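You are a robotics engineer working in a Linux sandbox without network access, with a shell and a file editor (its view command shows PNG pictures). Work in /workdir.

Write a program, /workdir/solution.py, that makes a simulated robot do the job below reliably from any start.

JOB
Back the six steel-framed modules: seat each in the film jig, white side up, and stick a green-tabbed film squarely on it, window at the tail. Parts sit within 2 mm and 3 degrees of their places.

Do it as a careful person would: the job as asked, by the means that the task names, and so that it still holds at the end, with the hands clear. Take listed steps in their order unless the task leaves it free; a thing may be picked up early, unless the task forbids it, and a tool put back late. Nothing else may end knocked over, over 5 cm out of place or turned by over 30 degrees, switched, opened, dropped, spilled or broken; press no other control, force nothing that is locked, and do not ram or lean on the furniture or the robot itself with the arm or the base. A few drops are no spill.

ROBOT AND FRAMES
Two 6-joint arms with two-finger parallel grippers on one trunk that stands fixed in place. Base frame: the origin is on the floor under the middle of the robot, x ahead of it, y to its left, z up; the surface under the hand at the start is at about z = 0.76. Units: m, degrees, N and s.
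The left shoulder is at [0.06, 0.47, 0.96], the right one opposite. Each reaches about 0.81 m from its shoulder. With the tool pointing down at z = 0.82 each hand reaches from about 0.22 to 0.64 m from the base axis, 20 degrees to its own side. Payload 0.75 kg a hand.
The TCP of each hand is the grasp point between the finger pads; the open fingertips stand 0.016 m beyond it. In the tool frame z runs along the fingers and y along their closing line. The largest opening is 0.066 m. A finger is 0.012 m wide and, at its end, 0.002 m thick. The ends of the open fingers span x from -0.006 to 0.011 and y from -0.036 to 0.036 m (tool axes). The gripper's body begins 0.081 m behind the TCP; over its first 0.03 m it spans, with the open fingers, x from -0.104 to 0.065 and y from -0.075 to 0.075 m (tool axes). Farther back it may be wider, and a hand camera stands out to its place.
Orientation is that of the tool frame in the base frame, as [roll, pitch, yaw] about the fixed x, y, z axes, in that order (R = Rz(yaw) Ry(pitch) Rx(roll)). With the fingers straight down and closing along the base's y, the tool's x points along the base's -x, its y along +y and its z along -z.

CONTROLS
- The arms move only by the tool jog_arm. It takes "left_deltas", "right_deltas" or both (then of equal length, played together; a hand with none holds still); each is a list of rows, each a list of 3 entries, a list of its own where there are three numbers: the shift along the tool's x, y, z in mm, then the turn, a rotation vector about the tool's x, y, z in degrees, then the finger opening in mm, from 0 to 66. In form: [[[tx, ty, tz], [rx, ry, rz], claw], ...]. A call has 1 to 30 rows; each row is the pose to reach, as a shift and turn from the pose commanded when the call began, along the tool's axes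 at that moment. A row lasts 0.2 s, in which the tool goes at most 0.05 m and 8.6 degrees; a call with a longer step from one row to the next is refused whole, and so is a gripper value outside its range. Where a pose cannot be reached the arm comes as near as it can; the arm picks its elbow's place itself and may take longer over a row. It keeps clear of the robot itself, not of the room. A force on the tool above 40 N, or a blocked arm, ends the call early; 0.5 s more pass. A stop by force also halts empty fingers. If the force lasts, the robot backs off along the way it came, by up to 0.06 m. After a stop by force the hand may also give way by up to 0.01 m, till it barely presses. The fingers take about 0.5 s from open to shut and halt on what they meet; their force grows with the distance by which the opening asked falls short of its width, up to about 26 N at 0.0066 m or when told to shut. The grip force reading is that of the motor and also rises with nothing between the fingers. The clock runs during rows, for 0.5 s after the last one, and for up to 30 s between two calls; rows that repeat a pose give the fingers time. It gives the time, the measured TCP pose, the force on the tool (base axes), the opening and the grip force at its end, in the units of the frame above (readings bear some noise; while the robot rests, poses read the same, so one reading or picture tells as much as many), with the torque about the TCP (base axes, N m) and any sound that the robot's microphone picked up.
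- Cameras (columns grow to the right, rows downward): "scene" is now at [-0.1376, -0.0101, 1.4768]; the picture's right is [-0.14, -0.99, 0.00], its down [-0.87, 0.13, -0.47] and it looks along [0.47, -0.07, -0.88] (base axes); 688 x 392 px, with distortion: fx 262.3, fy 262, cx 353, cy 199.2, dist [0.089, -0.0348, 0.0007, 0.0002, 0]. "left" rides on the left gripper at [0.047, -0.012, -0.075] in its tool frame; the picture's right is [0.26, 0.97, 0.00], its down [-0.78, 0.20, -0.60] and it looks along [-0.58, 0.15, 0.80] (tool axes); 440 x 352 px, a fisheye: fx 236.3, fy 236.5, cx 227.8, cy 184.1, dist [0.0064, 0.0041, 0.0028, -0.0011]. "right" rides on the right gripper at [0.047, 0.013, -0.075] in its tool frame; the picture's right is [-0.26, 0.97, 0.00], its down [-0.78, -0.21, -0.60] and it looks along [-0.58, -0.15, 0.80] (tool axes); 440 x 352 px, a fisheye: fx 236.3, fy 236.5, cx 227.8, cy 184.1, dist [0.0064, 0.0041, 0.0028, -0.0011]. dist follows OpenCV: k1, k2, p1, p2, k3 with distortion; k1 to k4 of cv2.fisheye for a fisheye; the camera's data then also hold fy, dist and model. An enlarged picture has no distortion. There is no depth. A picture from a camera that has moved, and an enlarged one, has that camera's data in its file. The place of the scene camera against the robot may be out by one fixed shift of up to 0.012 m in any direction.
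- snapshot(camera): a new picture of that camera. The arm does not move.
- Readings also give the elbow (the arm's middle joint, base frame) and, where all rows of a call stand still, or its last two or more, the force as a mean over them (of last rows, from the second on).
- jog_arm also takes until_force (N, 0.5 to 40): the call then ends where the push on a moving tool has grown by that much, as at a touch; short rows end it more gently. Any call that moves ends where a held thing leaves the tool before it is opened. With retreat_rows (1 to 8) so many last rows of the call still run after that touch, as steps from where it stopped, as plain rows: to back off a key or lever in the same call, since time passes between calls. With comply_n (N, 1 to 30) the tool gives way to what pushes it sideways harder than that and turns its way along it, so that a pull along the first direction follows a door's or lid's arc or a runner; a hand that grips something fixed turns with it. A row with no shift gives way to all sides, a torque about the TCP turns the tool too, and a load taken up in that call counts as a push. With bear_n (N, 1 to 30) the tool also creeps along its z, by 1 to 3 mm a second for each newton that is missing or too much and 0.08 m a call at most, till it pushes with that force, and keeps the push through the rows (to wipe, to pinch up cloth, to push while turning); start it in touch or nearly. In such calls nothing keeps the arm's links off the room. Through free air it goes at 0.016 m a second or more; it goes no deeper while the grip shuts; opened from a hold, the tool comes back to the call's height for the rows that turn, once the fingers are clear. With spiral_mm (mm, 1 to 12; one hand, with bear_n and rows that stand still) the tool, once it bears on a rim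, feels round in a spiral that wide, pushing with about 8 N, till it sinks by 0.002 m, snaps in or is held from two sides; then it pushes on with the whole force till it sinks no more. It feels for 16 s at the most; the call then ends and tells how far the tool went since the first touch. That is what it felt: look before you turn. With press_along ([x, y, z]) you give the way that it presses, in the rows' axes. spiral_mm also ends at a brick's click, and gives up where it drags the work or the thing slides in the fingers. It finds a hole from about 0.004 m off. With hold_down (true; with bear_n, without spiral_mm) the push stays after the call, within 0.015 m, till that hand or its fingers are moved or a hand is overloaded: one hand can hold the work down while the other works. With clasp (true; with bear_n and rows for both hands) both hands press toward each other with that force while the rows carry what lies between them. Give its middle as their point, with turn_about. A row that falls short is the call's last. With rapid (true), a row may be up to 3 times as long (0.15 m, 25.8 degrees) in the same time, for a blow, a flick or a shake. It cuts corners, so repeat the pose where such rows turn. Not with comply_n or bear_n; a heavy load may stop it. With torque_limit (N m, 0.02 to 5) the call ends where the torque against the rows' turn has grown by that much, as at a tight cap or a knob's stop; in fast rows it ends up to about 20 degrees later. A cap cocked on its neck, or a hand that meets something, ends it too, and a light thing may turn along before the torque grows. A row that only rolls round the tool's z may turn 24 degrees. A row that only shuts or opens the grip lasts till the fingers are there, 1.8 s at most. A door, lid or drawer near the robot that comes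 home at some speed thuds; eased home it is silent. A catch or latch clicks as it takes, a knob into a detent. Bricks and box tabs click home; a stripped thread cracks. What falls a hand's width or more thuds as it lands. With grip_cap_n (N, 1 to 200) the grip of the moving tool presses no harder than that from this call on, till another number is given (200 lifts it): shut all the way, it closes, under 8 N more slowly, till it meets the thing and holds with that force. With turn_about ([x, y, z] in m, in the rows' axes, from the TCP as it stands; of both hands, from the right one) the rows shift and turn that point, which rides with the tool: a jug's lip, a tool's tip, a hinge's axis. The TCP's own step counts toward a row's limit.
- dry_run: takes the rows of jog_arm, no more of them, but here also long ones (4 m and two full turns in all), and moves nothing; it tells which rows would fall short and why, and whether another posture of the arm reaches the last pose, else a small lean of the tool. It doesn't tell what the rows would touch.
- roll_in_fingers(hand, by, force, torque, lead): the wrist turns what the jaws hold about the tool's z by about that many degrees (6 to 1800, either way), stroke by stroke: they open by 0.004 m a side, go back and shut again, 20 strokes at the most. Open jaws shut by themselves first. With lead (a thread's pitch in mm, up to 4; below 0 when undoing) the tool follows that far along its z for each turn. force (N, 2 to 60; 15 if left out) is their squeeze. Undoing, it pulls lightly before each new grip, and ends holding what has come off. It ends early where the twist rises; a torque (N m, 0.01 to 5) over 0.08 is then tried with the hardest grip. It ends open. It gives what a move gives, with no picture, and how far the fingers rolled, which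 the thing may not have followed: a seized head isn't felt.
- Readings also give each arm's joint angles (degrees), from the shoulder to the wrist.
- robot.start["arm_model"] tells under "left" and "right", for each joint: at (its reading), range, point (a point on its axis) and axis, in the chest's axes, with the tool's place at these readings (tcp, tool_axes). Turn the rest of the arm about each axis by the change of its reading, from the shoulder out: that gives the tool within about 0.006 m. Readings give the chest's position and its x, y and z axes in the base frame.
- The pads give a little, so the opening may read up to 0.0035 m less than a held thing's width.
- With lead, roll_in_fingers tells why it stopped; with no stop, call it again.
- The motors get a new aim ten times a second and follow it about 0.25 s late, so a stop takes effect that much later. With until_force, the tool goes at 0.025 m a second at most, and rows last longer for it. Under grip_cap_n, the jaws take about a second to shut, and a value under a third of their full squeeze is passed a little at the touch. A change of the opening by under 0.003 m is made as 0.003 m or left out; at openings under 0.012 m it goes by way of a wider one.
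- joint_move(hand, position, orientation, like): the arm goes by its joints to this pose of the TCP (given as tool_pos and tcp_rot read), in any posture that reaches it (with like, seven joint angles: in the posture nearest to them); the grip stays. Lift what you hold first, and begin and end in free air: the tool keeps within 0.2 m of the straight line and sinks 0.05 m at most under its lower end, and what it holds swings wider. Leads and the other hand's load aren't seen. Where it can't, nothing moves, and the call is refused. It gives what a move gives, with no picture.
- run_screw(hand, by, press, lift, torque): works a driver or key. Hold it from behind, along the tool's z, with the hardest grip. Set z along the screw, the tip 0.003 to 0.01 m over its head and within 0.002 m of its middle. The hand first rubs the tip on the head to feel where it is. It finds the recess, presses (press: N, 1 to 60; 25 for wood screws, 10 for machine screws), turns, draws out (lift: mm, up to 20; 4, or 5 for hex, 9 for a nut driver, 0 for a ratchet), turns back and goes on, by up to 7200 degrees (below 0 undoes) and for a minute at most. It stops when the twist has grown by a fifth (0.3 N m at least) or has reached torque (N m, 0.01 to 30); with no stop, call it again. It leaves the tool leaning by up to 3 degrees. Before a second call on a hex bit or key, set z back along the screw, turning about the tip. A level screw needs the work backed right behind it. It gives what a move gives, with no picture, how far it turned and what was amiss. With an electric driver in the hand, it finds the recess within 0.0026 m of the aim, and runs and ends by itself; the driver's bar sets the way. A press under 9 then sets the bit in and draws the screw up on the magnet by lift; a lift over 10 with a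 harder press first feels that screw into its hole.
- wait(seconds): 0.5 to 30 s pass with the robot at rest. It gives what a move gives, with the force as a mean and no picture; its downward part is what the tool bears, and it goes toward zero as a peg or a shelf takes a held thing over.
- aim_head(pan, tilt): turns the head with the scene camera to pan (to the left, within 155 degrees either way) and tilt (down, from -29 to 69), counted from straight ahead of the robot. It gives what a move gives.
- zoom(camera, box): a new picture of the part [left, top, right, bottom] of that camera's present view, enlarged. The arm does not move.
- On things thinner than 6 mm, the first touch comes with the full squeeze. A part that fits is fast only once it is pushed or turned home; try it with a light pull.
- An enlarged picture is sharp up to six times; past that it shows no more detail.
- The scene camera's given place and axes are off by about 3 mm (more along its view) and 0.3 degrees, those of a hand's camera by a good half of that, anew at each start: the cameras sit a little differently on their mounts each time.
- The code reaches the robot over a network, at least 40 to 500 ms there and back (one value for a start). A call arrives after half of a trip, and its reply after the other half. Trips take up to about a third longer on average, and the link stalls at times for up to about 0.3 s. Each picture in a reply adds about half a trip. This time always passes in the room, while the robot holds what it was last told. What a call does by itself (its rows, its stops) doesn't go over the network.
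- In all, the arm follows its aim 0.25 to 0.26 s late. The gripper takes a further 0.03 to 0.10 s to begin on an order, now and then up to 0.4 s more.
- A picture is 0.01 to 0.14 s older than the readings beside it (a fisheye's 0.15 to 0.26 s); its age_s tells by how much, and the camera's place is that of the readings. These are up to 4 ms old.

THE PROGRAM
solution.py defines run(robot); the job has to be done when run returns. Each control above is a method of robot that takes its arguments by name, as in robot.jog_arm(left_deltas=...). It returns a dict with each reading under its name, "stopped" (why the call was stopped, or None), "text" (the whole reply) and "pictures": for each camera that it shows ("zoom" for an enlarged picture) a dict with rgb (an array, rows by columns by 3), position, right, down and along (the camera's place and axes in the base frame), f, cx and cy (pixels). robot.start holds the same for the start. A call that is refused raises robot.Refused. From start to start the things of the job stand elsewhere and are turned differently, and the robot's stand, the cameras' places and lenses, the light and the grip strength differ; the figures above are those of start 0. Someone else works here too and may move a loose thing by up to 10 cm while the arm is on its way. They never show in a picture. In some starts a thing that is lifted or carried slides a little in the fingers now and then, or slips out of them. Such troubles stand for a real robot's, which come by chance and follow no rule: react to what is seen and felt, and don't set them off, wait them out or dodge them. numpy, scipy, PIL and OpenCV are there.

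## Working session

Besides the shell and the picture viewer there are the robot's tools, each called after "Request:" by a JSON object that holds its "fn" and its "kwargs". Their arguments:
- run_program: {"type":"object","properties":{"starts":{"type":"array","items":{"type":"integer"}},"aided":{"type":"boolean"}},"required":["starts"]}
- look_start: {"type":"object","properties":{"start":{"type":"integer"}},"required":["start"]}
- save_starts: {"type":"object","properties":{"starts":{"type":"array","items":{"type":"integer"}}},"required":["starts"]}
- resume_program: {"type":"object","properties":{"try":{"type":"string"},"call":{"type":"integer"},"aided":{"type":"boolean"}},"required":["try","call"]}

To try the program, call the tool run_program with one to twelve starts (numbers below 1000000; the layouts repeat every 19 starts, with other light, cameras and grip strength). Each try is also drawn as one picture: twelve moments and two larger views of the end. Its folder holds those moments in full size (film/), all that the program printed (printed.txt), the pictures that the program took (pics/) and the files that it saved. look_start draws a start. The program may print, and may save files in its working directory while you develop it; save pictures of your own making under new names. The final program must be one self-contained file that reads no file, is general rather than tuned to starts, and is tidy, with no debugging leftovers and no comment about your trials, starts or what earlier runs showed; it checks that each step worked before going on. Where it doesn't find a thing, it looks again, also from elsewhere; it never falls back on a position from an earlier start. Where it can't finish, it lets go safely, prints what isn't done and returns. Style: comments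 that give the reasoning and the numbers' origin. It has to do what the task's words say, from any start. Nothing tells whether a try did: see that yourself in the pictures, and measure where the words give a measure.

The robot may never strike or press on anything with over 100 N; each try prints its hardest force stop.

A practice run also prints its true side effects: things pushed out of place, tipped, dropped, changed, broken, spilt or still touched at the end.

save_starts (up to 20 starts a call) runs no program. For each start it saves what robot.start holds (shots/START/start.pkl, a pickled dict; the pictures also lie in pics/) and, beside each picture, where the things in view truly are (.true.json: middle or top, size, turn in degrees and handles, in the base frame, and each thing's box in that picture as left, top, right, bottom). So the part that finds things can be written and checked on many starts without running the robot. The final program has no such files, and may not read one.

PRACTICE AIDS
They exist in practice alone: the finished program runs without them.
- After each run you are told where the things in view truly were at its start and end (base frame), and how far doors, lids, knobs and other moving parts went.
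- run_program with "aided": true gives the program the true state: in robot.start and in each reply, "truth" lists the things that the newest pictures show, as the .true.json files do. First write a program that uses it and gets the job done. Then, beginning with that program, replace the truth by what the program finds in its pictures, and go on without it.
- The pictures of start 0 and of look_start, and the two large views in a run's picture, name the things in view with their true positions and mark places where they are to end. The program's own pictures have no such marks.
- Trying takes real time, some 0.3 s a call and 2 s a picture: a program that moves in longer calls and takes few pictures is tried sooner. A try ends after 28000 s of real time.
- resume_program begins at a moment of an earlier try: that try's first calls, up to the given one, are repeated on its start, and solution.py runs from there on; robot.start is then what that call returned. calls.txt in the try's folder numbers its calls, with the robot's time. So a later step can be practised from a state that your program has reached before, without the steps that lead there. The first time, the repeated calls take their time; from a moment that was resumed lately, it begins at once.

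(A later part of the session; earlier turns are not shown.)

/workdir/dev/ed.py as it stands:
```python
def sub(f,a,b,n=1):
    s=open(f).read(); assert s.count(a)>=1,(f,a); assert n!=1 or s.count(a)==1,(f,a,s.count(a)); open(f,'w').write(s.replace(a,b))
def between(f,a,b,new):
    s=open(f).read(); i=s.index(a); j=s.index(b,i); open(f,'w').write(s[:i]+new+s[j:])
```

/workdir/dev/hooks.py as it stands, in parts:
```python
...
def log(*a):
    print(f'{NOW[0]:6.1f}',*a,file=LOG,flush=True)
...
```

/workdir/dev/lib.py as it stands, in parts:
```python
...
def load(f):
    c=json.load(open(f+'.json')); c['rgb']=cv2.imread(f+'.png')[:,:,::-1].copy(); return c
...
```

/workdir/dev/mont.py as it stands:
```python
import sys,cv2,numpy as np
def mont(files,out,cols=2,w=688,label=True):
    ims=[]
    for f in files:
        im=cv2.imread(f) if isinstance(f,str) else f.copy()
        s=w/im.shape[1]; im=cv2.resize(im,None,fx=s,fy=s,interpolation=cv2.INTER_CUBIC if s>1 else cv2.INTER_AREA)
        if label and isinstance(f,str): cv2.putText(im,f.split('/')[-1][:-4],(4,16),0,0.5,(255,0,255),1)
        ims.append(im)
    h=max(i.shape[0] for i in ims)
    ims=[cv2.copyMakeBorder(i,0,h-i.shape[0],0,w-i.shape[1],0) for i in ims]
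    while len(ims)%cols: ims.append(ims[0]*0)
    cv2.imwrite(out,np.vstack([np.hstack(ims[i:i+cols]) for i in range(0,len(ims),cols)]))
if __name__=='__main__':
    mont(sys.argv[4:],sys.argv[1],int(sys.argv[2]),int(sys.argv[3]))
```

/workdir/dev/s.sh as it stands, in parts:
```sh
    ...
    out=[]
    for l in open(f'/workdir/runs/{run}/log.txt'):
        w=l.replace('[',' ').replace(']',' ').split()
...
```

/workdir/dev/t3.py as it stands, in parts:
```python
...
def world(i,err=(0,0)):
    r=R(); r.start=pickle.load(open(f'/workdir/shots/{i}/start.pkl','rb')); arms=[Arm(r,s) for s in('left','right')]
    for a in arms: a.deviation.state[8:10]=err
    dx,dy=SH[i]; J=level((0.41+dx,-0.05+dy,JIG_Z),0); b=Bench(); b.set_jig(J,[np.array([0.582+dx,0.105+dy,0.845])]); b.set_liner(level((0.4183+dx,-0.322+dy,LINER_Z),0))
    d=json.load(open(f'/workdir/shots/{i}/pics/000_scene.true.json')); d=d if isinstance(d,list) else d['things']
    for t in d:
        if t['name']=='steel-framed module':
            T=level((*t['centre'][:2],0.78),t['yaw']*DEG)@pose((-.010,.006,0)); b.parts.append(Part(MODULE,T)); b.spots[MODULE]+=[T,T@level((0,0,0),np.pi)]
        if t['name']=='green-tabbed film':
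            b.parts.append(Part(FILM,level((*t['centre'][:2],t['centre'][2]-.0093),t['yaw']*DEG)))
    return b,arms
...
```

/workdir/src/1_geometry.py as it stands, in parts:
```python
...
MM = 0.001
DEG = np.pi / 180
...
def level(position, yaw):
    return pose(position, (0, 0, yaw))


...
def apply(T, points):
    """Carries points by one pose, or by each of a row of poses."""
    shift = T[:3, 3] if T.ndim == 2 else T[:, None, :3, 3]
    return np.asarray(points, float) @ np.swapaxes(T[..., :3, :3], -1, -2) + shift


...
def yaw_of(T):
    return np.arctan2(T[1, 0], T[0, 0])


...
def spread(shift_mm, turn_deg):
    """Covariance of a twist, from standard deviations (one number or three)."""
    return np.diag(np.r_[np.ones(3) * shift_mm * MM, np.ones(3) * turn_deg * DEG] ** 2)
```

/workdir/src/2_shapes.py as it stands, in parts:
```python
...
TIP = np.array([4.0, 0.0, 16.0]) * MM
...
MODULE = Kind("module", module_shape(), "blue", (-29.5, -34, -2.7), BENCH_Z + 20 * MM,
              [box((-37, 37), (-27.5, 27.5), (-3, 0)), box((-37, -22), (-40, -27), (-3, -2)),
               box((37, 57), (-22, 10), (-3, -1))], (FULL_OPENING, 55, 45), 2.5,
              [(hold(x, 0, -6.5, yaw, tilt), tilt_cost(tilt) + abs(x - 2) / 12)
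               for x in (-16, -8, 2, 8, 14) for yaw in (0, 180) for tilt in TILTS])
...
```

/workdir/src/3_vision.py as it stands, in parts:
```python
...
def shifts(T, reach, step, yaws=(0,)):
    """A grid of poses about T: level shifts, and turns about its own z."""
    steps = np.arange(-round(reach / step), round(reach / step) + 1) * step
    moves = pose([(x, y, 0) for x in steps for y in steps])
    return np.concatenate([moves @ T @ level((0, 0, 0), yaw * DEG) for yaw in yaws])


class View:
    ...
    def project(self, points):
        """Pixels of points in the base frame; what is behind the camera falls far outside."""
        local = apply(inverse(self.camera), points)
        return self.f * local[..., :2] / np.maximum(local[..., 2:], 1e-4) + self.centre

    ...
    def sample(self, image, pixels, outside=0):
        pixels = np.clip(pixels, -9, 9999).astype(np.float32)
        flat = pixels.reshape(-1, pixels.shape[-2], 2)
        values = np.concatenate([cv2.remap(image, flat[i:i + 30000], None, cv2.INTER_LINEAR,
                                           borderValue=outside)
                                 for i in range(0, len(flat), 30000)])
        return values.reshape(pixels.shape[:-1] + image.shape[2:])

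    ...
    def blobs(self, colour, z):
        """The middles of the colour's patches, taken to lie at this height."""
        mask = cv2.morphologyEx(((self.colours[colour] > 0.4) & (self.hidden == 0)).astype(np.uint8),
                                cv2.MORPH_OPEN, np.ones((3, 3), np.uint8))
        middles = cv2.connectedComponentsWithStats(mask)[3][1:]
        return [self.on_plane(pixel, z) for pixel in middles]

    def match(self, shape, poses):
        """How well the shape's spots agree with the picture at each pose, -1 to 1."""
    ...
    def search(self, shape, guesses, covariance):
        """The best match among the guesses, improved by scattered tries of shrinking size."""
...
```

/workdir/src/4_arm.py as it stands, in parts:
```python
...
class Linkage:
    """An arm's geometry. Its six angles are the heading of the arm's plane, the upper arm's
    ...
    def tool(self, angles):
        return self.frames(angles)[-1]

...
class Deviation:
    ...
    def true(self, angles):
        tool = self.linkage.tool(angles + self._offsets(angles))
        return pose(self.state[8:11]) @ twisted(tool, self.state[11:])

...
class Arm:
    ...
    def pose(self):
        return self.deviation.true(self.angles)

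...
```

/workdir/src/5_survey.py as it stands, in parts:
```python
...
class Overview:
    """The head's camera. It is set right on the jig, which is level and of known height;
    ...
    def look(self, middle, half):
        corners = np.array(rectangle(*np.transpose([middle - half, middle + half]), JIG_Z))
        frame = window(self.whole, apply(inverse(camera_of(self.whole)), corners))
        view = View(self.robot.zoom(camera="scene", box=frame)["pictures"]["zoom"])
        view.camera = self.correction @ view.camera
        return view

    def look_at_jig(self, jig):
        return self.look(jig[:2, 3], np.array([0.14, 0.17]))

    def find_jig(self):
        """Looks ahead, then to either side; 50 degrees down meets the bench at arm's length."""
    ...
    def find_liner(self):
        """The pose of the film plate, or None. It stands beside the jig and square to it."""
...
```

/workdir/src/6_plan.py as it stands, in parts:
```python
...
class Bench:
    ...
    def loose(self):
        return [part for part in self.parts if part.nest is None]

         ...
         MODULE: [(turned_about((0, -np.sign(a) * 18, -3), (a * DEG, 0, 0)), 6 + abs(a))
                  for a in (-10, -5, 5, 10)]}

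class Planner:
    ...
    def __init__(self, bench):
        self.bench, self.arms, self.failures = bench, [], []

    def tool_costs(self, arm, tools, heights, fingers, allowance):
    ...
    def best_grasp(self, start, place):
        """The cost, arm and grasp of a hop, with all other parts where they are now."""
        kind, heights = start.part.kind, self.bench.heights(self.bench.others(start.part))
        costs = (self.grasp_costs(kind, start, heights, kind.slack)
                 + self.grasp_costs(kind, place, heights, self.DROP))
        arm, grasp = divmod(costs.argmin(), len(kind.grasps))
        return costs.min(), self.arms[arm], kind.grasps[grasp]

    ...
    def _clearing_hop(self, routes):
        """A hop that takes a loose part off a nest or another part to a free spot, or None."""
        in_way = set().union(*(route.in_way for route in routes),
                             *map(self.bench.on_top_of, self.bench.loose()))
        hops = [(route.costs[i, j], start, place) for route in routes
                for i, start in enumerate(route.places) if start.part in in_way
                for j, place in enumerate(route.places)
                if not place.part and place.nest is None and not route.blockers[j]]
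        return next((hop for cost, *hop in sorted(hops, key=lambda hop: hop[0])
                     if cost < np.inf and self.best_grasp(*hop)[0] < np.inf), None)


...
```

View /workdir/runs/027_start2/o002_survey.jpg

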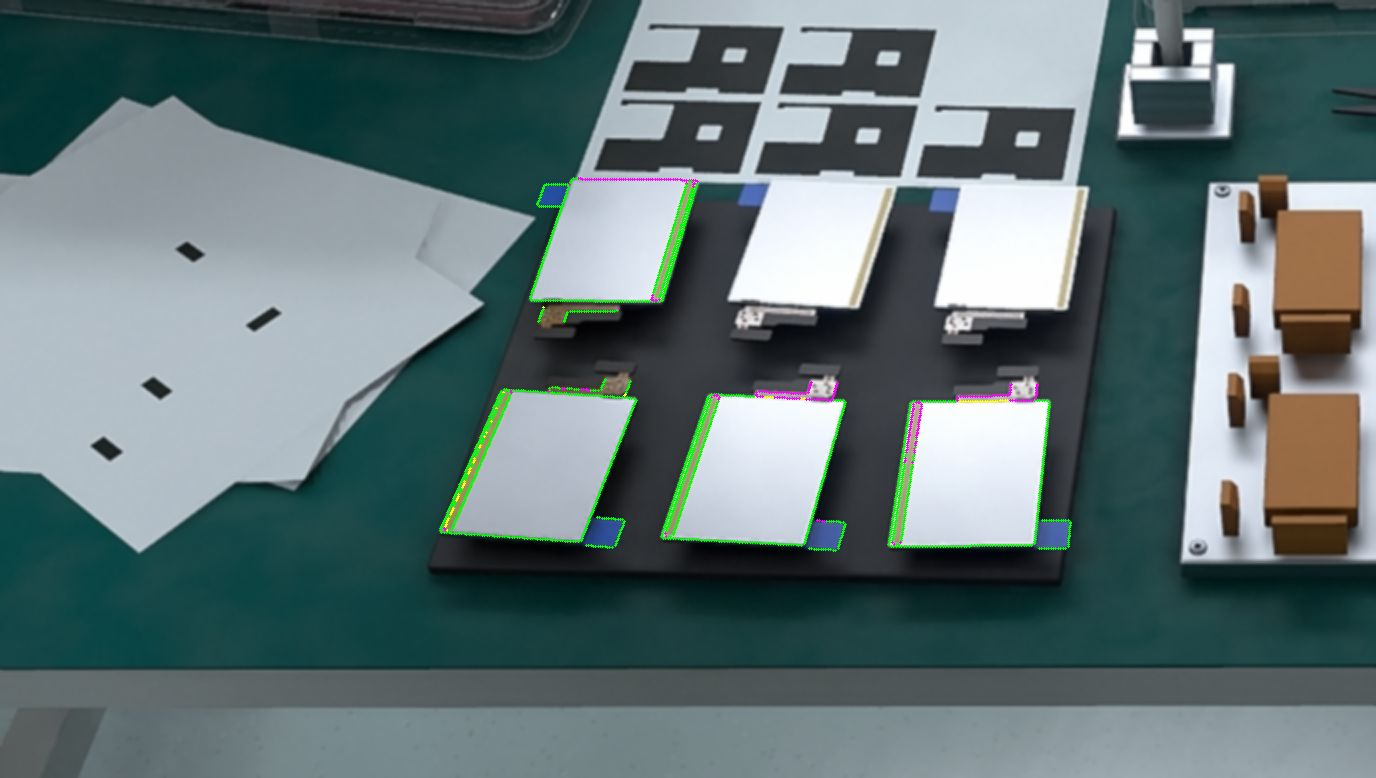

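```bash
cd /workdir && cat dev/t8.py | head -30; cat runs/027_start2/calls.txt | head -16; cat > dev/t11.py <<'E'
import sys; sys.path.insert(0,'/workdir/dev')
from lib import *
import builtins
class Fake:
    """replays the head pictures of a run in order"""
    def __init__(s,run):
        s.files=sorted(f[:-4] for f in glob.glob(f'/workdir/runs/{run}/pics/*.png') if ('zoom' in f or 'scene' in f) and not f.split('/')[-1].startswith('000')); s.i=0
    def aim_head(s,**k): pass
    def snapshot(s,**k):
        c=load(s.files[s.i]); s.i+=1; return {'pictures':{'scene':c}}
    def zoom(s,**k):
        c=load(s.files[s.i]); s.i+=1; return {'pictures':{'zoom':c}}
def views_of(run,n=3):
    o=Overview(Fake(run)); assert o.find_jig(); L=o.find_liner(); o.look_at_jig(o.jig)
    return o,[o.look(np.zeros(2),np.ones(2)) for _ in range(n)]
if __name__=='__main__':
  for run in sys.argv[1:]:
    o,vs=views_of(run); v=vs[1]
    for tab in v.blobs('blue',MODULE.usual_z-.0027):
        kind=MODULE; view=v
        tips = [(0, 0, 0)] + [(18 * DEG * np.cos(a), 18 * DEG * np.sin(a), 0) for a in np.arange(0, 360, 60) * DEG]
        guesses = np.array([shifts(pose(tab, (0, 0, yaw)), 4 * MM, 4 * MM) @ pose(turn=tip) @ pose(-kind.tab) for yaw in np.arange(0, 360, 10) * DEG for tip in tips])
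        scores = np.array([view.match(kind.shape, group).max() for group in guesses])
        found=[]
        for group in guesses[np.argsort(-scores)[:6]]:
            start = view.search(kind.shape, group, spread((1.5, 1.5, 1), (3, 3, 3)))
            expected = level((*start[:2, 3], kind.usual_z), yaw_of(start))
            fit = view.fit(kind.shape, start, expected, spread((10, 10, 8), 15))
            found.append((fit.share, view.match(kind.shape, fit.pose[None])[0], fit.pose))
        print(tab*1000)
        for a,b,T in found: print('    %.2f %.2f'%(a,b),T[:3,3]*1000,Rotation.from_matrix(T[:3,:3]).as_euler('xyz',degrees=True))
    cv2.imwrite('/tmp/col.png',np.vstack([np.hstack([v.colours[c] for c in cs]) for cs in (('light','yellow'),('blue','orange'))])*255)
E
python3 dev/t11.py 027_start2
```

```text
import sys; sys.path.insert(0,'/workdir/dev')
from lib import *
def corr(run,j):
    v=View(load(f'runs/{run}/pics/006_zoom')); rough=level((*j,JIG_Z),0)
    rough=v.search(JIG,shifts(rough,14*MM,2*MM),spread((1,1,0),(0,0,1))); f=v.fit(JIG,rough,rough,spread(15,(.3,.3,3)))
    J=level((*f.pose[:2,3],JIG_Z),yaw_of(f.pose)); return J,J@inverse(f.pose)
def ortho(v,J,x,y,z,s=4):
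    X,Y=np.meshgrid(np.arange(x[1],x[0],-1/s),np.arange(y[1],y[0],-1/s),indexing='ij')
    P=np.stack([X*MM+J[0,3],Y*MM+J[1,3],np.full(X.shape,z)],-1); uv=v.project(P.reshape(-1,3)).reshape(X.shape+(2,)).astype(np.float32)
    im=np.ascontiguousarray(np.clip(cv2.remap(v.rgb,uv,None,cv2.INTER_CUBIC),0,255).astype(np.uint8)[:,:,::-1])
    for a in range(x[0],x[1]+1,10): r=int((x[1]-a)*s); cv2.line(im,(0,r),(8,r),(0,0,255),1); cv2.putText(im,str(a),(10,r+4),0,.35,(0,0,255))
    for a in range(y[0],y[1]+1,20): c=int((y[1]-a)*s); cv2.line(im,(c,0),(c,8),(0,0,255),1); cv2.putText(im,str(a),(c-14,20),0,.35,(0,0,255))
    return im
if __name__=='__main__':
    J,C=corr('023_start3',(.354,.058)); print(J[:3,3])
    v=View(load('runs/023_start3/pics/010_zoom')); v.camera=C@v.camera
    cv2.imwrite('v/a.png',ortho(v,J,(-130,130),(-440,-120),.777,3.5))
    for px in [(276,143),(625,144),(627,157),(279,157),(308,444),(705,442),(711,461),(308,461),(308,466),(711,466),(286,163),(312,440),(618,165),(693,440)]:
        print(px,[((v.on_plane(np.array(px)/1.8-.22,z)-J[:3,3])[:2]*1000).round(1) for z in (.774,.778)])
1 1.8 s joint_move
2 3.5 s joint_move
3 4.8 s aim_head
4 5.0 s snapshot
5 5.3 s zoom
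6 5.8 s zoom
7 6.3 s zoom
8 6.8 s zoom
9 7.3 s zoom
10 7.6 s zoom
11 8.2 s zoom
12 10.8 s zoom
13 12.8 s zoom
14 13.2 s zoom
15 13.5 s zoom
16 14.1 s zoom
[663.57 362.98 777.3 ]
    0.84 0.68 [635.34 329.84 778.48] [  0.2   -0.01 178.83]
    0.83 0.68 [633.58 329.04 780.21] [  0.43   0.03 178.8 ]
    0.84 0.68 [637.03 330.57 776.87] [  0.     0.02 178.83]
    0.84 0.68 [636.92 330.53 776.97] [  0.     0.02 178.84]
    0.83 0.68 [636.56 330.37 777.31] [  0.06   0.01 178.84]
    0.83 0.68 [636.92 330.53 776.96] [  0.01   0.01 178.84]
[662.92 277.17 777.3 ]
    0.42 0.30 [632.49 245.41 778.77] [ -0.37  -0.06 175.05]
    0.42 0.30 [632.74 245.5  778.53] [ -0.41  -0.08 175.06]
    0.37 0.30 [638.81 243.33 782.5 ] [  0.44  -8.94 179.38]
    0.42 0.30 [632.72 245.49 778.54] [ -0.42  -0.08 175.06]
    0.38 0.32 [632.62 242.69 785.3 ] [  1.71  -5.2  178.  ]
    0.44 0.30 [631.13 244.94 780.13] [ -0.19  -0.09 175.02]
[659.01 194.52 777.3 ]
    0.43 0.31 [628.41 160.92 780.64] [  0.08   0.58 177.55]
    0.43 0.31 [629.16 161.08 779.93] [  0.     0.61 177.58]
    0.43 0.31 [631.12 161.5  778.02] [ -0.28   0.59 177.62]
    0.43 0.31 [628.68 160.97 780.4 ] [  0.06   0.62 177.54]
    0.43 0.31 [629.92 161.24 779.19] [ -0.12   0.6  177.6 ]
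    0.43 0.31 [630.25 161.32 778.84] [ -0.16   0.58 177.6 ]
[593.38 311.8  777.3 ]
    0.40 -0.28 [632.04 328.3  781.35] [ 0.19  0.39 -0.97]
    0.41 -0.28 [633.98 329.18 779.44] [ 0.46  0.35 -0.97]
    0.40 -0.28 [631.58 328.08 781.82] [ 0.11  0.35 -1.  ]
    0.47 -0.29 [633.13 327.56 782.83] [-0.31 -3.57 -2.79]
    0.47 -0.29 [634.23 328.05 781.79] [-0.19 -3.6  -2.8 ]
    0.47 -0.29 [633.   327.52 782.95] [-0.33 -3.53 -2.76]
[590.45 234.52 777.3 ]
    0.36 -0.32 [628.85 244.92 780.72] [ 0.41 -6.39 -7.69]
    0.37 -0.32 [630.03 244.46 781.55] [  0.55 -10.47  -9.42]
    0.36 -0.32 [628.97 244.97 780.59] [ 0.48 -6.4  -7.68]
    0.38 -0.32 [630.48 244.58 781.18] [  0.62 -10.49  -9.51]
    0.38 -0.32 [630.36 244.52 781.33] [  0.59 -10.54  -9.56]
    0.38 -0.32 [631.32 244.85 780.4 ] [  0.77 -10.66  -9.57]
[475.21 302.02 777.3 ]
    0.91 0.88 [507.53 332.56 780.36] [ 0.08 -0.06 -5.16]
    0.91 0.88 [508.65 333.15 779.09] [ 0.23 -0.13 -5.15]
    0.90 0.88 [508.53 333.09 779.25] [ 0.26 -0.1  -5.16]
    0.90 0.88 [507.27 332.43 780.66] [ 0.11 -0.02 -5.13]
    0.89 0.87 [508.75 333.22 778.98] [ 0.32 -0.09 -5.13]
    0.90 0.88 [507.61 332.61 780.28] [ 0.14 -0.04 -5.15]
[473.45 217.31 777.3 ]
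    0.82 0.57 [505.77 248.85 779.6 ] [ 0.05 -0.2  -3.99]
    0.82 0.57 [505.22 248.63 780.23] [-0.03 -0.16 -3.99]
    0.82 0.57 [505.63 248.81 779.74] [ 0.01 -0.21 -4.  ]
    0.82 0.57 [506.17 249.02 779.13] [ 0.08 -0.23 -3.98]
    0.82 0.57 [504.97 248.53 780.5 ] [-0.05 -0.14 -4.  ]
    0.82 0.57 [505.24 248.64 780.2 ] [-0.03 -0.17 -4.  ]
[473.48 130.58 777.3 ]
    0.73 0.44 [503.43 164.89 779.52] [ 0.15 -0.25  0.68]
    0.73 0.44 [503.2  164.82 779.77] [ 0.13 -0.23  0.69]
    0.73 0.44 [503.41 164.88 779.54] [ 0.15 -0.25  0.7 ]
    0.73 0.44 [503.1  164.79 779.9 ] [ 0.12 -0.22  0.68]
    0.73 0.44 [502.81 164.72 780.22] [ 0.1  -0.19  0.7 ]
    0.73 0.44 [503.1  164.8  779.89] [ 0.12 -0.22  0.69]
[463.78 159.24 777.3 ]
    0.13 -0.24 [502.61 167.2  778.17] [-11.17  -1.91 -15.69]
    0.28 0.11 [503.2  163.81 781.24] [-8.92 -3.57 -7.45]
    0.18 -0.02 [503.79 166.51 778.22] [-6.96 -0.72 -8.04]
    0.11 -0.23 [502.99 165.68 778.35] [-12.51  -1.23 -19.81]
    0.17 -0.22 [503.7  167.75 779.65] [-10.93  -6.09 -15.21]
    0.13 -0.23 [502.98 167.34 777.82] [-12.68  -2.3  -16.96][ WARN:0@3.762] global loadsave.cpp:1063 imwrite_ Unsupported depth image for selected encoder is fallbacked to CV_8U.
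```

View /tmp/col.png

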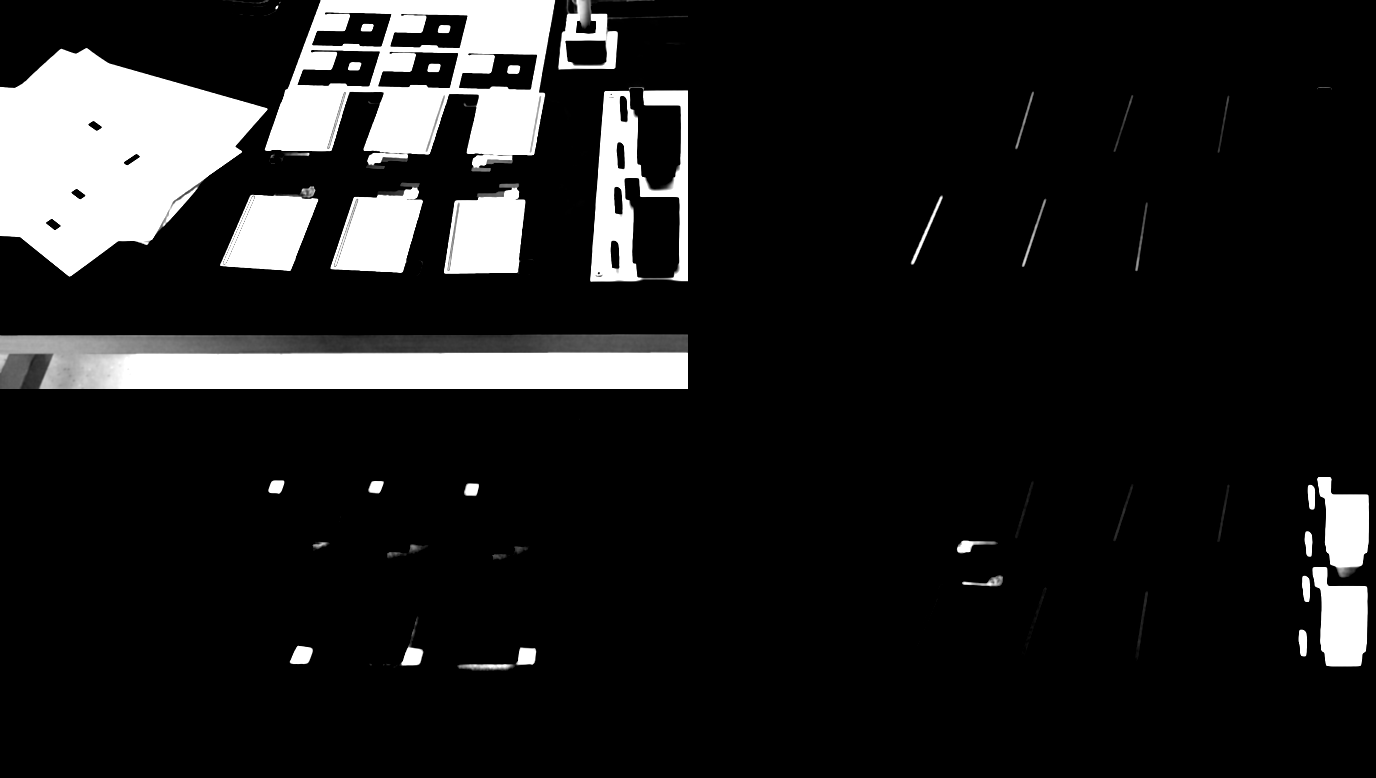

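```bash
cd /workdir && cat > /tmp/a.py <<'E'
import sys; sys.path.insert(0,'/workdir/dev')
from t11 import *
o,vs=views_of('027_start2'); v=vs[1]
for name,T in [('far2',level((.6325,.2454,.779),175*DEG)),('far3',level((.629,.161,.78),177.6*DEG)),('near3',level((.5034,.1649,.7795),.7*DEG)),('near1',level((.5085,.333,.779),-5.15*DEG))]:
    for lab,p in [('yellow',(0,24.6,0)),('white',(0,0,0)),('orange',(44,-16,-1.7)),('blue',(-29,-34,-2.7))]:
        px=v.project(apply(T,np.array([p])*MM)); print(name,lab,v.sample(v.rgb,px[None])[0,0],{k:round(float(v.sample(c,px[None])[0,0]),2) for k,c in v.colours.items() if v.sample(c,px[None])[0,0]>.05})
E
python3 /tmp/a.py
```

```text
far2 yellow [184.65 175.35 143.68] {'orange': 0.19, 'yellow': 0.21, 'pink': 0.31, 'light': 0.61}
far2 white [247.04 251.88 254.57] {'light': 1.0}
far2 orange [218.18 214.56 215.95] {'light': 1.0}
far2 blue [ 79.72 108.62 182.52] {'blue': 1.0}
far3 yellow [188.7  180.3  151.01] {'orange': 0.15, 'yellow': 0.15, 'pink': 0.26, 'light': 0.72}
far3 white [250.78 254.13 254.63] {'light': 1.0}
far3 orange [226.66 225.16 226.55] {'light': 1.0}
far3 blue [ 88.85 115.95 184.93] {'blue': 1.0}
near3 yellow [170.64 162.73 129.27] {'orange': 0.1, 'yellow': 0.37, 'pink': 0.27, 'light': 0.57}
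near3 white [234.85 241.9  250.25] {'light': 1.0}
near3 orange [220.96 217.43 218.92] {'light': 1.0}
near3 blue [ 74.29 100.37 167.8 ] {'blue': 1.0}
near1 yellow [154.36 143.56  91.47] {'yellow': 1.0, 'pink': 0.45, 'light': 1.0}
near1 white [178.7  187.67 199.57] {'light': 1.0}
near1 orange [129.83 111.11  92.44] {'orange': 0.83, 'pink': 1.0, 'light': 0.3}
near1 blue [ 46.91  77.11 149.43] {'blue': 1.0}
```

```bash
cd /workdir && (python3 dev/t3.py -6,0 12 2 > /tmp/o1 & python3 dev/t3.py -12,0 12 2 > /tmp/o2; wait; cat /tmp/o1 /tmp/o2); grep -n "SURVEY" -A13 runs/027_start12/log.txt | head -16; python3 - <<'E'
import pickle
s=pickle.load(open('/workdir/shots/12/start.pkl','rb'))
m=s['arm_model']['left']
for k,v in m.items(): print(k,v)
E
```

```text
12 12 4 hops 40 19s m>5L40x8+1 m>1L45x14+1r4 m>2L-10x2 m1>0R34x8 m>sL0x2 m>1L34x8 m1>3R34x8 f>1bR27+2 f>sR27 f>1bR27+2 f>sR27 f>1bR27+2 f>sR27 f>1bR27+2 f>sR27 f>1bR27+2 f>sR27 f>1bR27+2 f>sR27 f>1bR27+2 f>sR27 f>1bR27+2 f>sR27 f>1bR27+2 f>sR27 f>1bR27+2 f>sR27 f>1bR27+2 f>sR27 f>1bR27+2 f>sR27 f>1bR27+2 f>sR27 f>1bR27+2 f>sR27 f>1bR27+2 f>sR27 f>1bR27+2 f>sR27 f>1bR27+2
2 12 12 hops 19 8s m>1~10L34x2 m1>3R27x8 m>2L20x8 m>5~5L45x2+4r2 m>sL10x2 m>1~10L34x2 m1>4R45x14+2r0 m>sL-10x2 m>1~10L34x2 m1>0R27x8 f>1bR20+2 f>5L50r2 m>sL20x-16r5 m>1~10L34x2 f>4R45r3 f>3R27 f>2R27 f>1R10 f>0R0
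12 12 4 hops 40 18s m>5L40x8+1r6 m>1L45x14+1r3 m>2L-10x2 m1>0R34x8 m>sL0x2 m>1L34x8 m1>3R40x14r6 f>1bR27+2 f>sR27 f>1bR27+2 f>sR27 f>1bR27+2 f>sR27 f>1bR27+2 f>sR27 f>1bR27+2 f>sR27 f>1bR27+2 f>sR27 f>1bR27+2 f>sR27 f>1bR27+2 f>sR27 f>1bR27+2 f>sR27 f>1bR27+2 f>sR27 f>1bR27+2 f>sR27 f>1bR27+2 f>sR27 f>1bR27+2 f>sR27 f>1bR27+2 f>sR27 f>1bR27+2 f>sR27 f>1bR27+2 f>sR27 f>1bR27+2
2 12 12 hops 19 8s m>1~10L40x8r3 m1>0R27x8 m>2L20x8 m>5~5L45x-8+8r2 m>sL10x2 m>1~10L40x8r3 m1>3R27x8 m>sL-10x2 m>1~10L40x8r3 m1>4~5R45x14+2r2 f>1bR20+2 f>5~4L45r3 m>sL20x2 m>1~10L45x8+1r3 f>4R45r1 f>3R27 f>2R34 f>1R10 f>0R0
2:   4.0 SURVEY 12 (0, 0, 0, 0, 0, 0) spots [12, 48] cpu 4.1 jig [562.9   6.2 782.    0.    0.    0.3] tall [array([ 848.6, -664.2,  845. ]), array([ 831. , -419.9,  845. ]), array([ 804.2, -628.2,  845. ]), array([726.2, 161.1, 845. ])]
3-   4.0       module [609.3 316.2 777.3  -0.    0.2 176.4]
4-   4.0       module [ 609.9  400.8  776.9    0.2    0.2 -179.8]
5-   4.0       module [606.9 231.1 779.3  -0.1   0.1 179.4]
6-   4.0       module [480.5 231.4 779.6   0.1  -0.4   2.1]
7-   4.0       module [480.1 399.1 780.8   0.7   0.3  -3.5]
8-   4.0       module [481.1 315.6 779.2   0.3  -0.1  -2.4]
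9-   4.0       film [ 604.8 -393.5  771.7  -12.1   -3.6  165.2]
10-   4.0       film [ 615.9 -265.6  774.3    0.1    0.2    0.3]
11-   4.0       film [ 616.5 -202.8  773.5   -0.     0.2    0.3]
12-   4.0       film [ 483.  -167.5  775.5   -0.8   -0.4  116.5]
13-   4.0       film [ 480.8 -362.8  774.1   -0.5    0.3  103. ]
14-   4.0       film [ 527.4 -266.   774.6    0.2    0.1    0.3]
15-  24.3       travel left [ 490.1   64.7  847.4  180.   -20.  -105. ] [-0.1 -0.1 -0.8] q [ -37.2   28.    41.2  -19.5   70.1 -106.5]
--
1771:2924.2 SURVEY 12 (1, 0, 1, 1, 0, 1) spots [12, 48] cpu 2.6 jig [562.9   6.2 782.    0.    0.    0.3] tall [array([ 848.6, -664.2,  845. ]), array([ 831. , -419.9,  845. ]), array([ 804.2, -628.2,  845. ]), array([726.2, 161.1, 845. ])]
at [50.55, 9.08, 0.0, 80.28, 0.02, 91.64, 50.36]
range [[-175.0, 175.0], [-104.0, 70.0], [0.0, 0.0], [2.0, 178.0], [-175.0, 175.0], [-105.0, 126.0], [-175.0, 175.0]]
point [[0.06, 0.47, -0.048], [0.06, 0.47, 0.0], [0.06, 0.47, 0.0], [0.1274, 0.388, 0.2868], [0.2545, 0.2336, 0.2891], [0.3181, 0.1564, 0.2902], [0.3169, 0.1578, 0.1855]]
axis [[0.0, 0.0, -1.0], [0.7722, 0.6354, 0.0], [0.0, 0.0, 0.0], [0.7722, 0.6354, 0.0], [-0.6354, 0.7721, -0.0112], [0.7722, 0.6354, -0.0004], [0.0113, -0.0131, 0.9999]]
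slides [False, False, False, False, False, False, False]
tcp [0.3159, 0.159, 0.0905]
tool_axes [[-0.9999, 0.0024, 0.0105], [0.0025, 0.9999, 0.0131], [-0.0105, 0.0131, -0.9999]]
```

```bash
cd /workdir && cat > /tmp/a.py <<'E'
import sys,re; sys.path.insert(0,'/workdir/dev')
from lib import *
# true goal vs pose of the read angles at travel ends
for run,i in [('027_start12',12),('027_start2',2),('027_start7',7),('027_start15',15)]:
    st=pickle.load(open(f'shots/{i}/start.pkl','rb')); L={s:Linkage(st,s) for s in('left','right')}
    n=0
    for l in open(f'runs/{run}/log.txt'):
        if ' travel ' in l:
            w=l.replace('[',' ').replace(']',' ').split(); side=w[2]; g=np.array(w[3:9],float); m=np.array(w[9:12],float); q=np.array(w[13:19],float)*DEG
            G=pose(g[:3]*MM,Rotation.from_euler('xyz',g[3:],degrees=True).as_rotvec()); T=L[side].tool(q)
            if float(w[0])>40 and g[0]>520 and n<5:
                n+=1; d=apply(G,TIP)*1000+m-apply(T,TIP)*1000
                print(run,w[0],side,g[:3],'true-read',d,'rot',Rotation.from_matrix(G[:3,:3]@T[:3,:3].T).as_rotvec()/DEG,'q',q/DEG)
E
python3 /tmp/a.py
```

```text
027_start12 83.5 right [ 522.5 -328.8  832.7] true-read [2.43 2.84 0.49] rot [ 1.57  1.57 -2.4 ] q [ 17.6  45.4  74.8  -2.   59.6 106. ]
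027_start12 139.8 left [616.1  94.2 828.4] true-read [-1.47  4.99 -2.35] rot [-3.98  0.16  1.63] q [-42.   18.   31.1  34.1  53.5 125.5]
027_start12 337.6 left [611.8 400.9 834.4] true-read [ 3.41  5.15 -0.28] rot [-1.93 -2.31  3.52] q [-8.3 27.8 41.2  1.5 78.9 -5.3]
027_start12 467.0 right [611.9 -82.1 826.8] true-read [ 4.34 -4.5  -4.6 ] rot [ 1.12  2.41 -2.47] q [  42.3   20.    33.3  -30.4   51.6 -127.1]
027_start12 500.9 right [610.4 -83.3 845.8] true-read [ 5.27 -3.94 -3.33] rot [ 1.85  2.27 -2.68] q [ 40.   25.1  40.1 -21.1  45.5  49.1]
027_start2 255.9 right [ 616.  -144.2  827.3] true-read [ 11.95 -22.06  -5.43] rot [ 0.04  2.14 -4.26] q [  39.6   31.8   61.7  -51.7   30.3 -105.8]
027_start2 345.1 left [632.6 330.6 835.5] true-read [ 4.58 -4.69 -3.01] rot [ 2.52 -0.37  0.5 ] q [-13.1  31.6  48.4  -0.6  63.2 -11.4]
027_start2 380.4 left [530.9 331.  830.7] true-read [ 5.35 -3.41 -4.17] rot [ 4.14 -0.45  0.51] q [-13.1  13.9  20.5  -8.3 116.7  -7.5]
027_start2 493.7 right [ 582.2 -279.4  841.9] true-read [ 3.44 -6.84  0.94] rot [ 2.13  2.97 -1.77] q [14.9 35.7 57.  18.7 63.1 94.9]
027_start2 510.5 right [ 582.7 -153.3  841.3] true-read [ 5.84 -9.69 -0.31] rot [ 0.97  3.68 -1.51] q [ 27.5  26.5  39.   16.   66.3 111. ]
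027_start7 91.0 left [557.4 296.9 836.3] true-read [-3.45 -2.19 -2.63] rot [ 3.54 -0.56 -3.73] q [-17.4  36.3  56.5  -3.8  69.3 -17.3]
027_start7 138.6 left [567.9 381.3 834.2] true-read [-2.35 -0.87 -2.74] rot [ 3.29 -0.05 -2.74] q [-8.1 30.9 47.1 -4.3 83.3 -4.4]
027_start7 161.5 left [555.5 187.4 828.8] true-read [-4.16 -5.34 -2.5 ] rot [ 2.94 -2.05 -3.88] q [-29.6  32.9  52.1   2.2  62.2 145.3]
027_start7 180.9 left [547.5 187.9 836.7] true-read [-5.7  -8.59 -0.11] rot [ 3.15 -2.13 -3.86] q [-32.6  41.8  70.3  15.8  41.2 132.3]
027_start7 196.8 left [556.9  99.3 826.6] true-read [-5.58 -7.72  0.46] rot [ 3.17 -2.53 -3.36] q [-39.9  27.9  45.6  15.2  54.9 128.8]
027_start15 97.9 left [529.9 281.3 838.6] true-read [ 5.67 -6.22  2.24] rot [-2.32  1.13 -0.77] q [-21.3  35.3  55.4  -0.6  79.2 -19.5]
027_start15 141.8 left [532.7 368.2 834.2] true-read [ 4.71 -7.52  1.63] rot [-2.17  1.32 -0.05] q [-11.6  39.8  64.9   0.2  73.6 -13.1]
```

```bash
cd /workdir && grep -h " lies " runs/02[67]*/log.txt | awk '{$1="";print}' | sed 's/  */ /g' | sort | uniq | cut -c1-70 | paste - - | head -40
python3 - <<'E'
import sys; sys.path.insert(0,'dev')
from ed import *
sub('src/6_plan.py',"for a in (-10, -5, 5, 10)]}","for a in (-20, -15, -10, -5, 5, 10, 15, 20)]}")
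sub('src/6_plan.py',"""        self.bench, self.arms, self.failures = bench, [], []
""","""        self.bench, self.arms, self.failures, self.cleared = bench, [], [], set()
""")
sub('src/6_plan.py','''        """A hop that takes a loose part off a nest or another part to a free spot, or None."""
        in_way = set().union(*(route.in_way for route in routes),
                             *map(self.bench.on_top_of, self.bench.loose()))
''','''        """A hop that takes a loose part off a nest or another part to a free spot, or None.
        Each part is cleared away once only, since a later plan may put it there on purpose."""
        in_way = set().union(*(route.in_way for route in routes),
                             *map(self.bench.on_top_of, self.bench.loose())) - self.cleared
''')
sub('src/6_plan.py','''        return next((hop for cost, *hop in sorted(hops, key=lambda hop: hop[0])
                     if cost < np.inf and self.best_grasp(*hop)[0] < np.inf), None)
''','''        for cost, start, place in sorted(hops, key=lambda hop: hop[0]):
            if cost < np.inf and self.best_grasp(start, place)[0] < np.inf:
                self.cleared.add(start.part)
                return start, place
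        return None
''')
E
(for e in -6,0 -18,0; do python3 dev/t3.py $e 12; done > /tmp/o1 & for e in -12,0 -24,0; do python3 dev/t3.py $e 12; done > /tmp/o2; wait; cat /tmp/o1 /tmp/o2)
```

```text
 lies film True 0.69 m0.92 [-0.3 -0.4 -0. -0. 0.1 -0.1]	 lies film True 0.72 m0.94 [ 0.3 -0.4 -0. -0. 0. 0.3]
 lies film True 0.73 m0.91 [ 0.5 0.5 -0. 0. 0. 0.1]	 lies film True 0.73 m0.91 [-0.3 -0.2 -0. 0. 0. 0.1]
 lies film True 0.73 m0.93 [-0.2 -0.5 -0. -0. 0.1 0.6]	 lies film True 0.74 m0.94 [-0.3 -0.3 -0. -0.1 -0. 0. ]
 lies film True 0.75 m0.93 [ 0.4 -0.1 -0. -0. 0. -0.3]	 lies film True 0.75 m0.93 [ 0.5 -0.1 -0. -0. 0. -0.3]
 lies film True 0.76 m0.92 [-0.4 0.7 -0. -0. 0. 0.2]	 lies film True 0.77 m0.92 [ 0.2 0.5 -0. 0. 0. -0.3]
 lies film True 0.77 m0.92 [ 1.5 -0.1 -0. -0. -0. -0. ]	 lies film True 0.77 m0.92 [ 1.5 -0.2 -0. -0. -0. -0. ]
 lies film True 0.77 m0.93 [ 0.1 0.6 -0.1 -0. 0. 0.3]	 lies film True 0.77 m0.93 [ 0.5 -0.1 -0. -0. 0. -0.3]
 lies film True 0.79 m0.88 [ 0.8 -0.9 -0. -0. 0.2 0.2]	 lies film True 0.79 m0.91 [ 0.1 -0.8 -0. -0. 0.1 -0. ]
 lies film True 0.79 m0.92 [ 1.5 -0.8 0. -0. -0. 0.1]	 lies film True 0.80 m0.91 [ 1.1 0.6 0. 0. 0. -0. ]
 lies film True 0.80 m0.92 [ 0.4 -0.7 -0. -0. 0.1 -0.1]	 lies film True 0.80 m0.92 [ 1.5 -0.7 0. -0. -0. 0. ]
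 lies film True 0.80 m0.92 [ 1.5 -0.8 0. -0. -0. 0. ]	 lies film True 0.80 m0.93 [-0. 1.1 -0. -0.1 0.1 0.1]
 lies film True 0.81 m0.92 [ 1.3 -0. -0. 0. -0.1 -0.3]	 lies film True 0.81 m0.92 [ 1.5 0.7 -0. 0. 0. -0.1]
 lies film True 0.81 m0.93 [ 1.6 0.8 0. 0. -0. 0.1]	 lies film True 0.81 m0.93 [ 1.7 0.6 0. 0. -0. 0.3]
 lies film True 0.81 m0.93 [-0. 1.1 0. -0.1 0.1 0.1]	 lies film True 0.82 m0.87 [ 1.3 -1. 0. 0. -0. 0.1]
 lies film True 0.82 m0.92 [ 1.5 1. 0. -0. 0. -0.1]	 lies film True 0.82 m0.93 [ 1.6 0.8 0. 0. -0. 0.1]
 lies film True 0.84 m0.90 [ 1.3 1. 0. 0.1 -0. -0.1]	 lies film True 0.84 m0.90 [ 1.3 1. 0. 0.1 0. -0.1]
 lies film True 0.84 m0.94 [ 0.7 0.4 0. 0. 0. -0.1]	 lies film True 0.85 m0.90 [ 1.3 1. 0. 0.1 -0. -0.1]
 lies film True 0.85 m0.92 [ 1. -0.9 0. 0. -0.1 0. ]	 lies module True 0.62 m0.54 [-0. 0.4 -0. 0. -0. -0.2]
 lies module True 0.63 m0.58 [-0. 0.4 -0. 0. -0. -0.2]	 lies module True 0.68 m0.68 [-0.2 0.3 0. 0. 0. -0.2]
 lies module True 0.69 m0.71 [ 0.5 -0.1 0. 0.1 -0. 0.5]	 lies module True 0.72 m0.63 [ 0.3 -0.3 -0. 0. -0. -0. ]
 lies module True 0.72 m0.64 [ 0.3 -0.3 -0. 0. -0. -0. ]	 lies module True 0.73 m0.59 [ 0.7 -0.1 -0. 0. 0. -0.2]
 lies module True 0.82 m0.79 [ 0. -0.3 0. 0.1 -0. 0.1]	 lies module True 0.86 m0.90 [-0. -0.2 0. 0.1 -0.1 0.6]
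 lies module True 0.86 m0.91 [-0. -0.2 0. 0.1 -0.1 0.6]	 lies module True 0.89 m0.91 [ 0.7 0.2 0. 0.1 -0. -0.1]
12 12 12 hops 18 12s m>5L40x8+1 m>4~20L45x2+7r4 m>2L-10x2 m>sL0x2 m>1L34x8 m1>0R34x8 m>sL10x2 m>1L34x8 m1>3R34x8 f>1bR27+2 f>5L34 m>sL0x2 m>1L34x8 f>2R45 f>4~12R45+1r4 f>0R0 [0,-60 c3]f>3R34 [53,-129 c6]f>1R20
12 12 12 hops 19 11s m>5L40x8+1r6 m>4~20L45x2+7r0 m>2L-10x2 m>sL0x2 m>1L34x8 m1>0R34x8 m>sL10x2 m>1L34x8 m1>3R40x8+1r6 f>1bR27+2 f>5L45r5 m>sL-10x2 m>1L34x8 f>2R45r2 f>3R45 f>sR20 f>4~12R45+1r0 [55,-22 c2]f>0R0 [22,-55 c3]f>1R27
12 12 12 hops 19 12s m>5L40x8+1r6 m>4~20L45x2+7r2 m>2L-10x2 m>sL0x2 m>1L34x8 m1>0R34x8 m>sL10x2 m>1L34x8 m1>3R40x14r6 f>1bR27+2 f>5L40 m>sL0x2 m>1L34x8 f>3R40 f>2R45r4 f>0R0 [22,-55 c3]f>1R27 [55,-22 c2]f>sR0 f>4~12R45+1r2
12 12 10 hops 17 10s m>5L40x8+1r4 m>1L45x14+1r2 m>2L-10x2 m1>0R34x8 m>sL0x2 m>1L34x8 m1>3R40x8+1r4 f>1bR27+2 f>sR27 f>1bR27+2 f>5L45r3 m>sL20x2 m>1L45x14+1r6 f>3R45r3 f>2R45r0 [55,-22 c2]f>0R0 [0,-60 c3]f>1R27
```

```bash
cd /workdir && ls runs/027_start7 | grep -v '^o[0-9]' ; ls runs/027_start7/film | head -20; ls runs/027_start7/pics | tail -5; python3 -c "
import json
d=json.load(open('shots/7/pics/000_scene.true.json')); d=d if isinstance(d,list) else d['things']
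for t in d[:40]: print(t['name'],t.get('centre'),t.get('yaw'),t.get('size'),[k for k in t if k not in('name','centre','yaw','size','box')])
" | cut -c1-170; grep -h "CHECK" -B3 runs/02[67]*/log.txt | grep -A1 "sight film" | grep CHECK | sed 's/.*CHECK//' | tr -d '[]' | awk '$1=="True"{printf "(%.1f,%.1f) ",$2,$3}' | cut -c1-1500
```

```text
calls.txt
film
film.png
jogs.pkl
log.txt
pics
printed.txt
solution.py
00_0s.png
01_42s.png
02_77s.png
03_128s.png
04_183s.png
05_290s.png
06_401s.png
07_587s.png
08_691s.png
09_855s.png
10_998s.png
11_1226s.png
986_zoom.png
990_zoom.json
990_zoom.png
993_zoom.json
993_zoom.png
steel-framed module [0.447, 0.462, 0.779] -5.0 [0.094, 0.067, 0.003] ['tilt', 'foot_top_z']
green-tabbed film [0.431, -0.052, 0.783] 9.0 [0.073, 0.054, 0.019] ['tilt', 'foot_top_z']
steel-framed module [0.445, 0.379, 0.779] -4.0 [0.094, 0.067, 0.003] ['tilt', 'foot_top_z']
green-tabbed film [0.474, -0.172, 0.784] 0.0 [0.073, 0.054, 0.019] ['tilt', 'foot_top_z']
steel-framed module [0.443, 0.295, 0.779] 1.0 [0.094, 0.067, 0.003] ['tilt', 'foot_top_z']
green-tabbed film [0.469, -0.264, 0.784] 92.0 [0.073, 0.054, 0.019] ['tilt', 'foot_top_z']
steel-framed module [0.554, 0.471, 0.779] 179.0 [0.094, 0.067, 0.003] ['tilt', 'foot_top_z']
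green-tabbed film [0.62, -0.053, 0.783] 48.0 [0.073, 0.054, 0.019] ['tilt', 'foot_top_z']
steel-framed module [0.552, 0.388, 0.779] 175.0 [0.094, 0.067, 0.003] ['tilt', 'foot_top_z']
green-tabbed film [0.562, -0.172, 0.784] 0.0 [0.073, 0.054, 0.019] ['tilt', 'foot_top_z']
steel-framed module [0.549, 0.304, 0.779] 178.0 [0.094, 0.067, 0.003] ['tilt', 'foot_top_z']
green-tabbed film [0.562, -0.235, 0.784] 0.0 [0.073, 0.054, 0.019] ['tilt', 'foot_top_z']
module holder [0.498, 0.383, 0.768] -92.0 [0.244, 0.208, 0.017] ['tilt', 'foot_top_z']
gel pick-up stick [0.682, 0.255, 0.822] 90.0 [0.012, 0.012, 0.108] ['tilt', 'foot_top_z']
tweezer leaf [0.682, 0.122, 0.767] None None ['moves', 'axis', 'pivot', 'now', 'shut_open']
(-0.9,-0.3) (-0.8,-0.5) (1.1,0.7) (1.1,0.7) (0.2,0.8) (0.4,0.7) (-0.6,0.7) (-0.4,0.5) (1.0,0.6) (0.9,0.6) (-0.8,0.6) (-0.9,-0.1) (1.1,0.6) (1.1,0.8) (0.3,0.7) (0.3,0.3) (1.1,-0.3) (1.1,-0.7) (0.2,0.2) (0.0,-0.3) (-0.9,-0.4) (-0.6,-0.5) (0.8,-0.5) (0.6,-0.9) (-0.1,1.0) (-0.5,0.4) (-0.5,0.9) (-0.6,0.4) (0.1,0.6) (0.3,-0.3) (-0.4,1.3) (0.1,0.8) (-0.6,1.1) (-0.1,-0.1) (0.0,0.3) (-0.7,-0.2) (-1.2,0.9) (-0.3,-0.5) (-0.5,0.6) (-0.2,0.0) (-0.6,1.4) (0.3,-0.0) (0.0,0.9) (0.4,-0.0) (-0.8,-0.7) (0.4,1.4) (-0.8,-0.2) (-1.5,0.7) (1.0,0.8) (-0.4,1.4) (0.7,-0.1) (-0.7,1.4) (-0.3,0.2) (-0.8,-0.6) (-0.8,-0.4) (-0.7,-0.6) (-0.8,-0.3) (0.2,1.5) (0.7,0.6) (-0.3,0.9) (-0.7,-0.7) (-0.3,0.0) (-0.4,1.1) (-0.7,-0.6) (-0.5,0.7) (-0.2,-0.2) (0.0,-0.5) (0.9,0.8) (-0.4,0.6) (-0.8,-0.6) (-0.8,-0.2) (0.4,0.4) (-0.5,0.3) (-0.8,0.1) (-0.6,0.3) (-0.9,0.7) (-0.6,-0.3) (-0.3,-0.4) (-0.9,-0.7) (-0.3,-0.7) (-0.6,-0.4) (-0.7,-0.5) (0.2,0.8) (0.1,0.6) (0.6,-0.8) (0.6,-0.8) (0.1,-0.6) (0.0,-0.7) (1.1,-0.2) (0.7,0.0) (-0.5,-0.8) (-0.8,-0.7) (0.5,0.7) (0.5,0.7) (-0.9,-0.2) (-0.9,0.7) (-0.9,0.8) (0.7,-0.3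) (0.6,-0.4) (-0.6,0.3) (-0.9,0.3) (-0.9,-0.7) (1.2,0.6) (0.7,0.7) 
```

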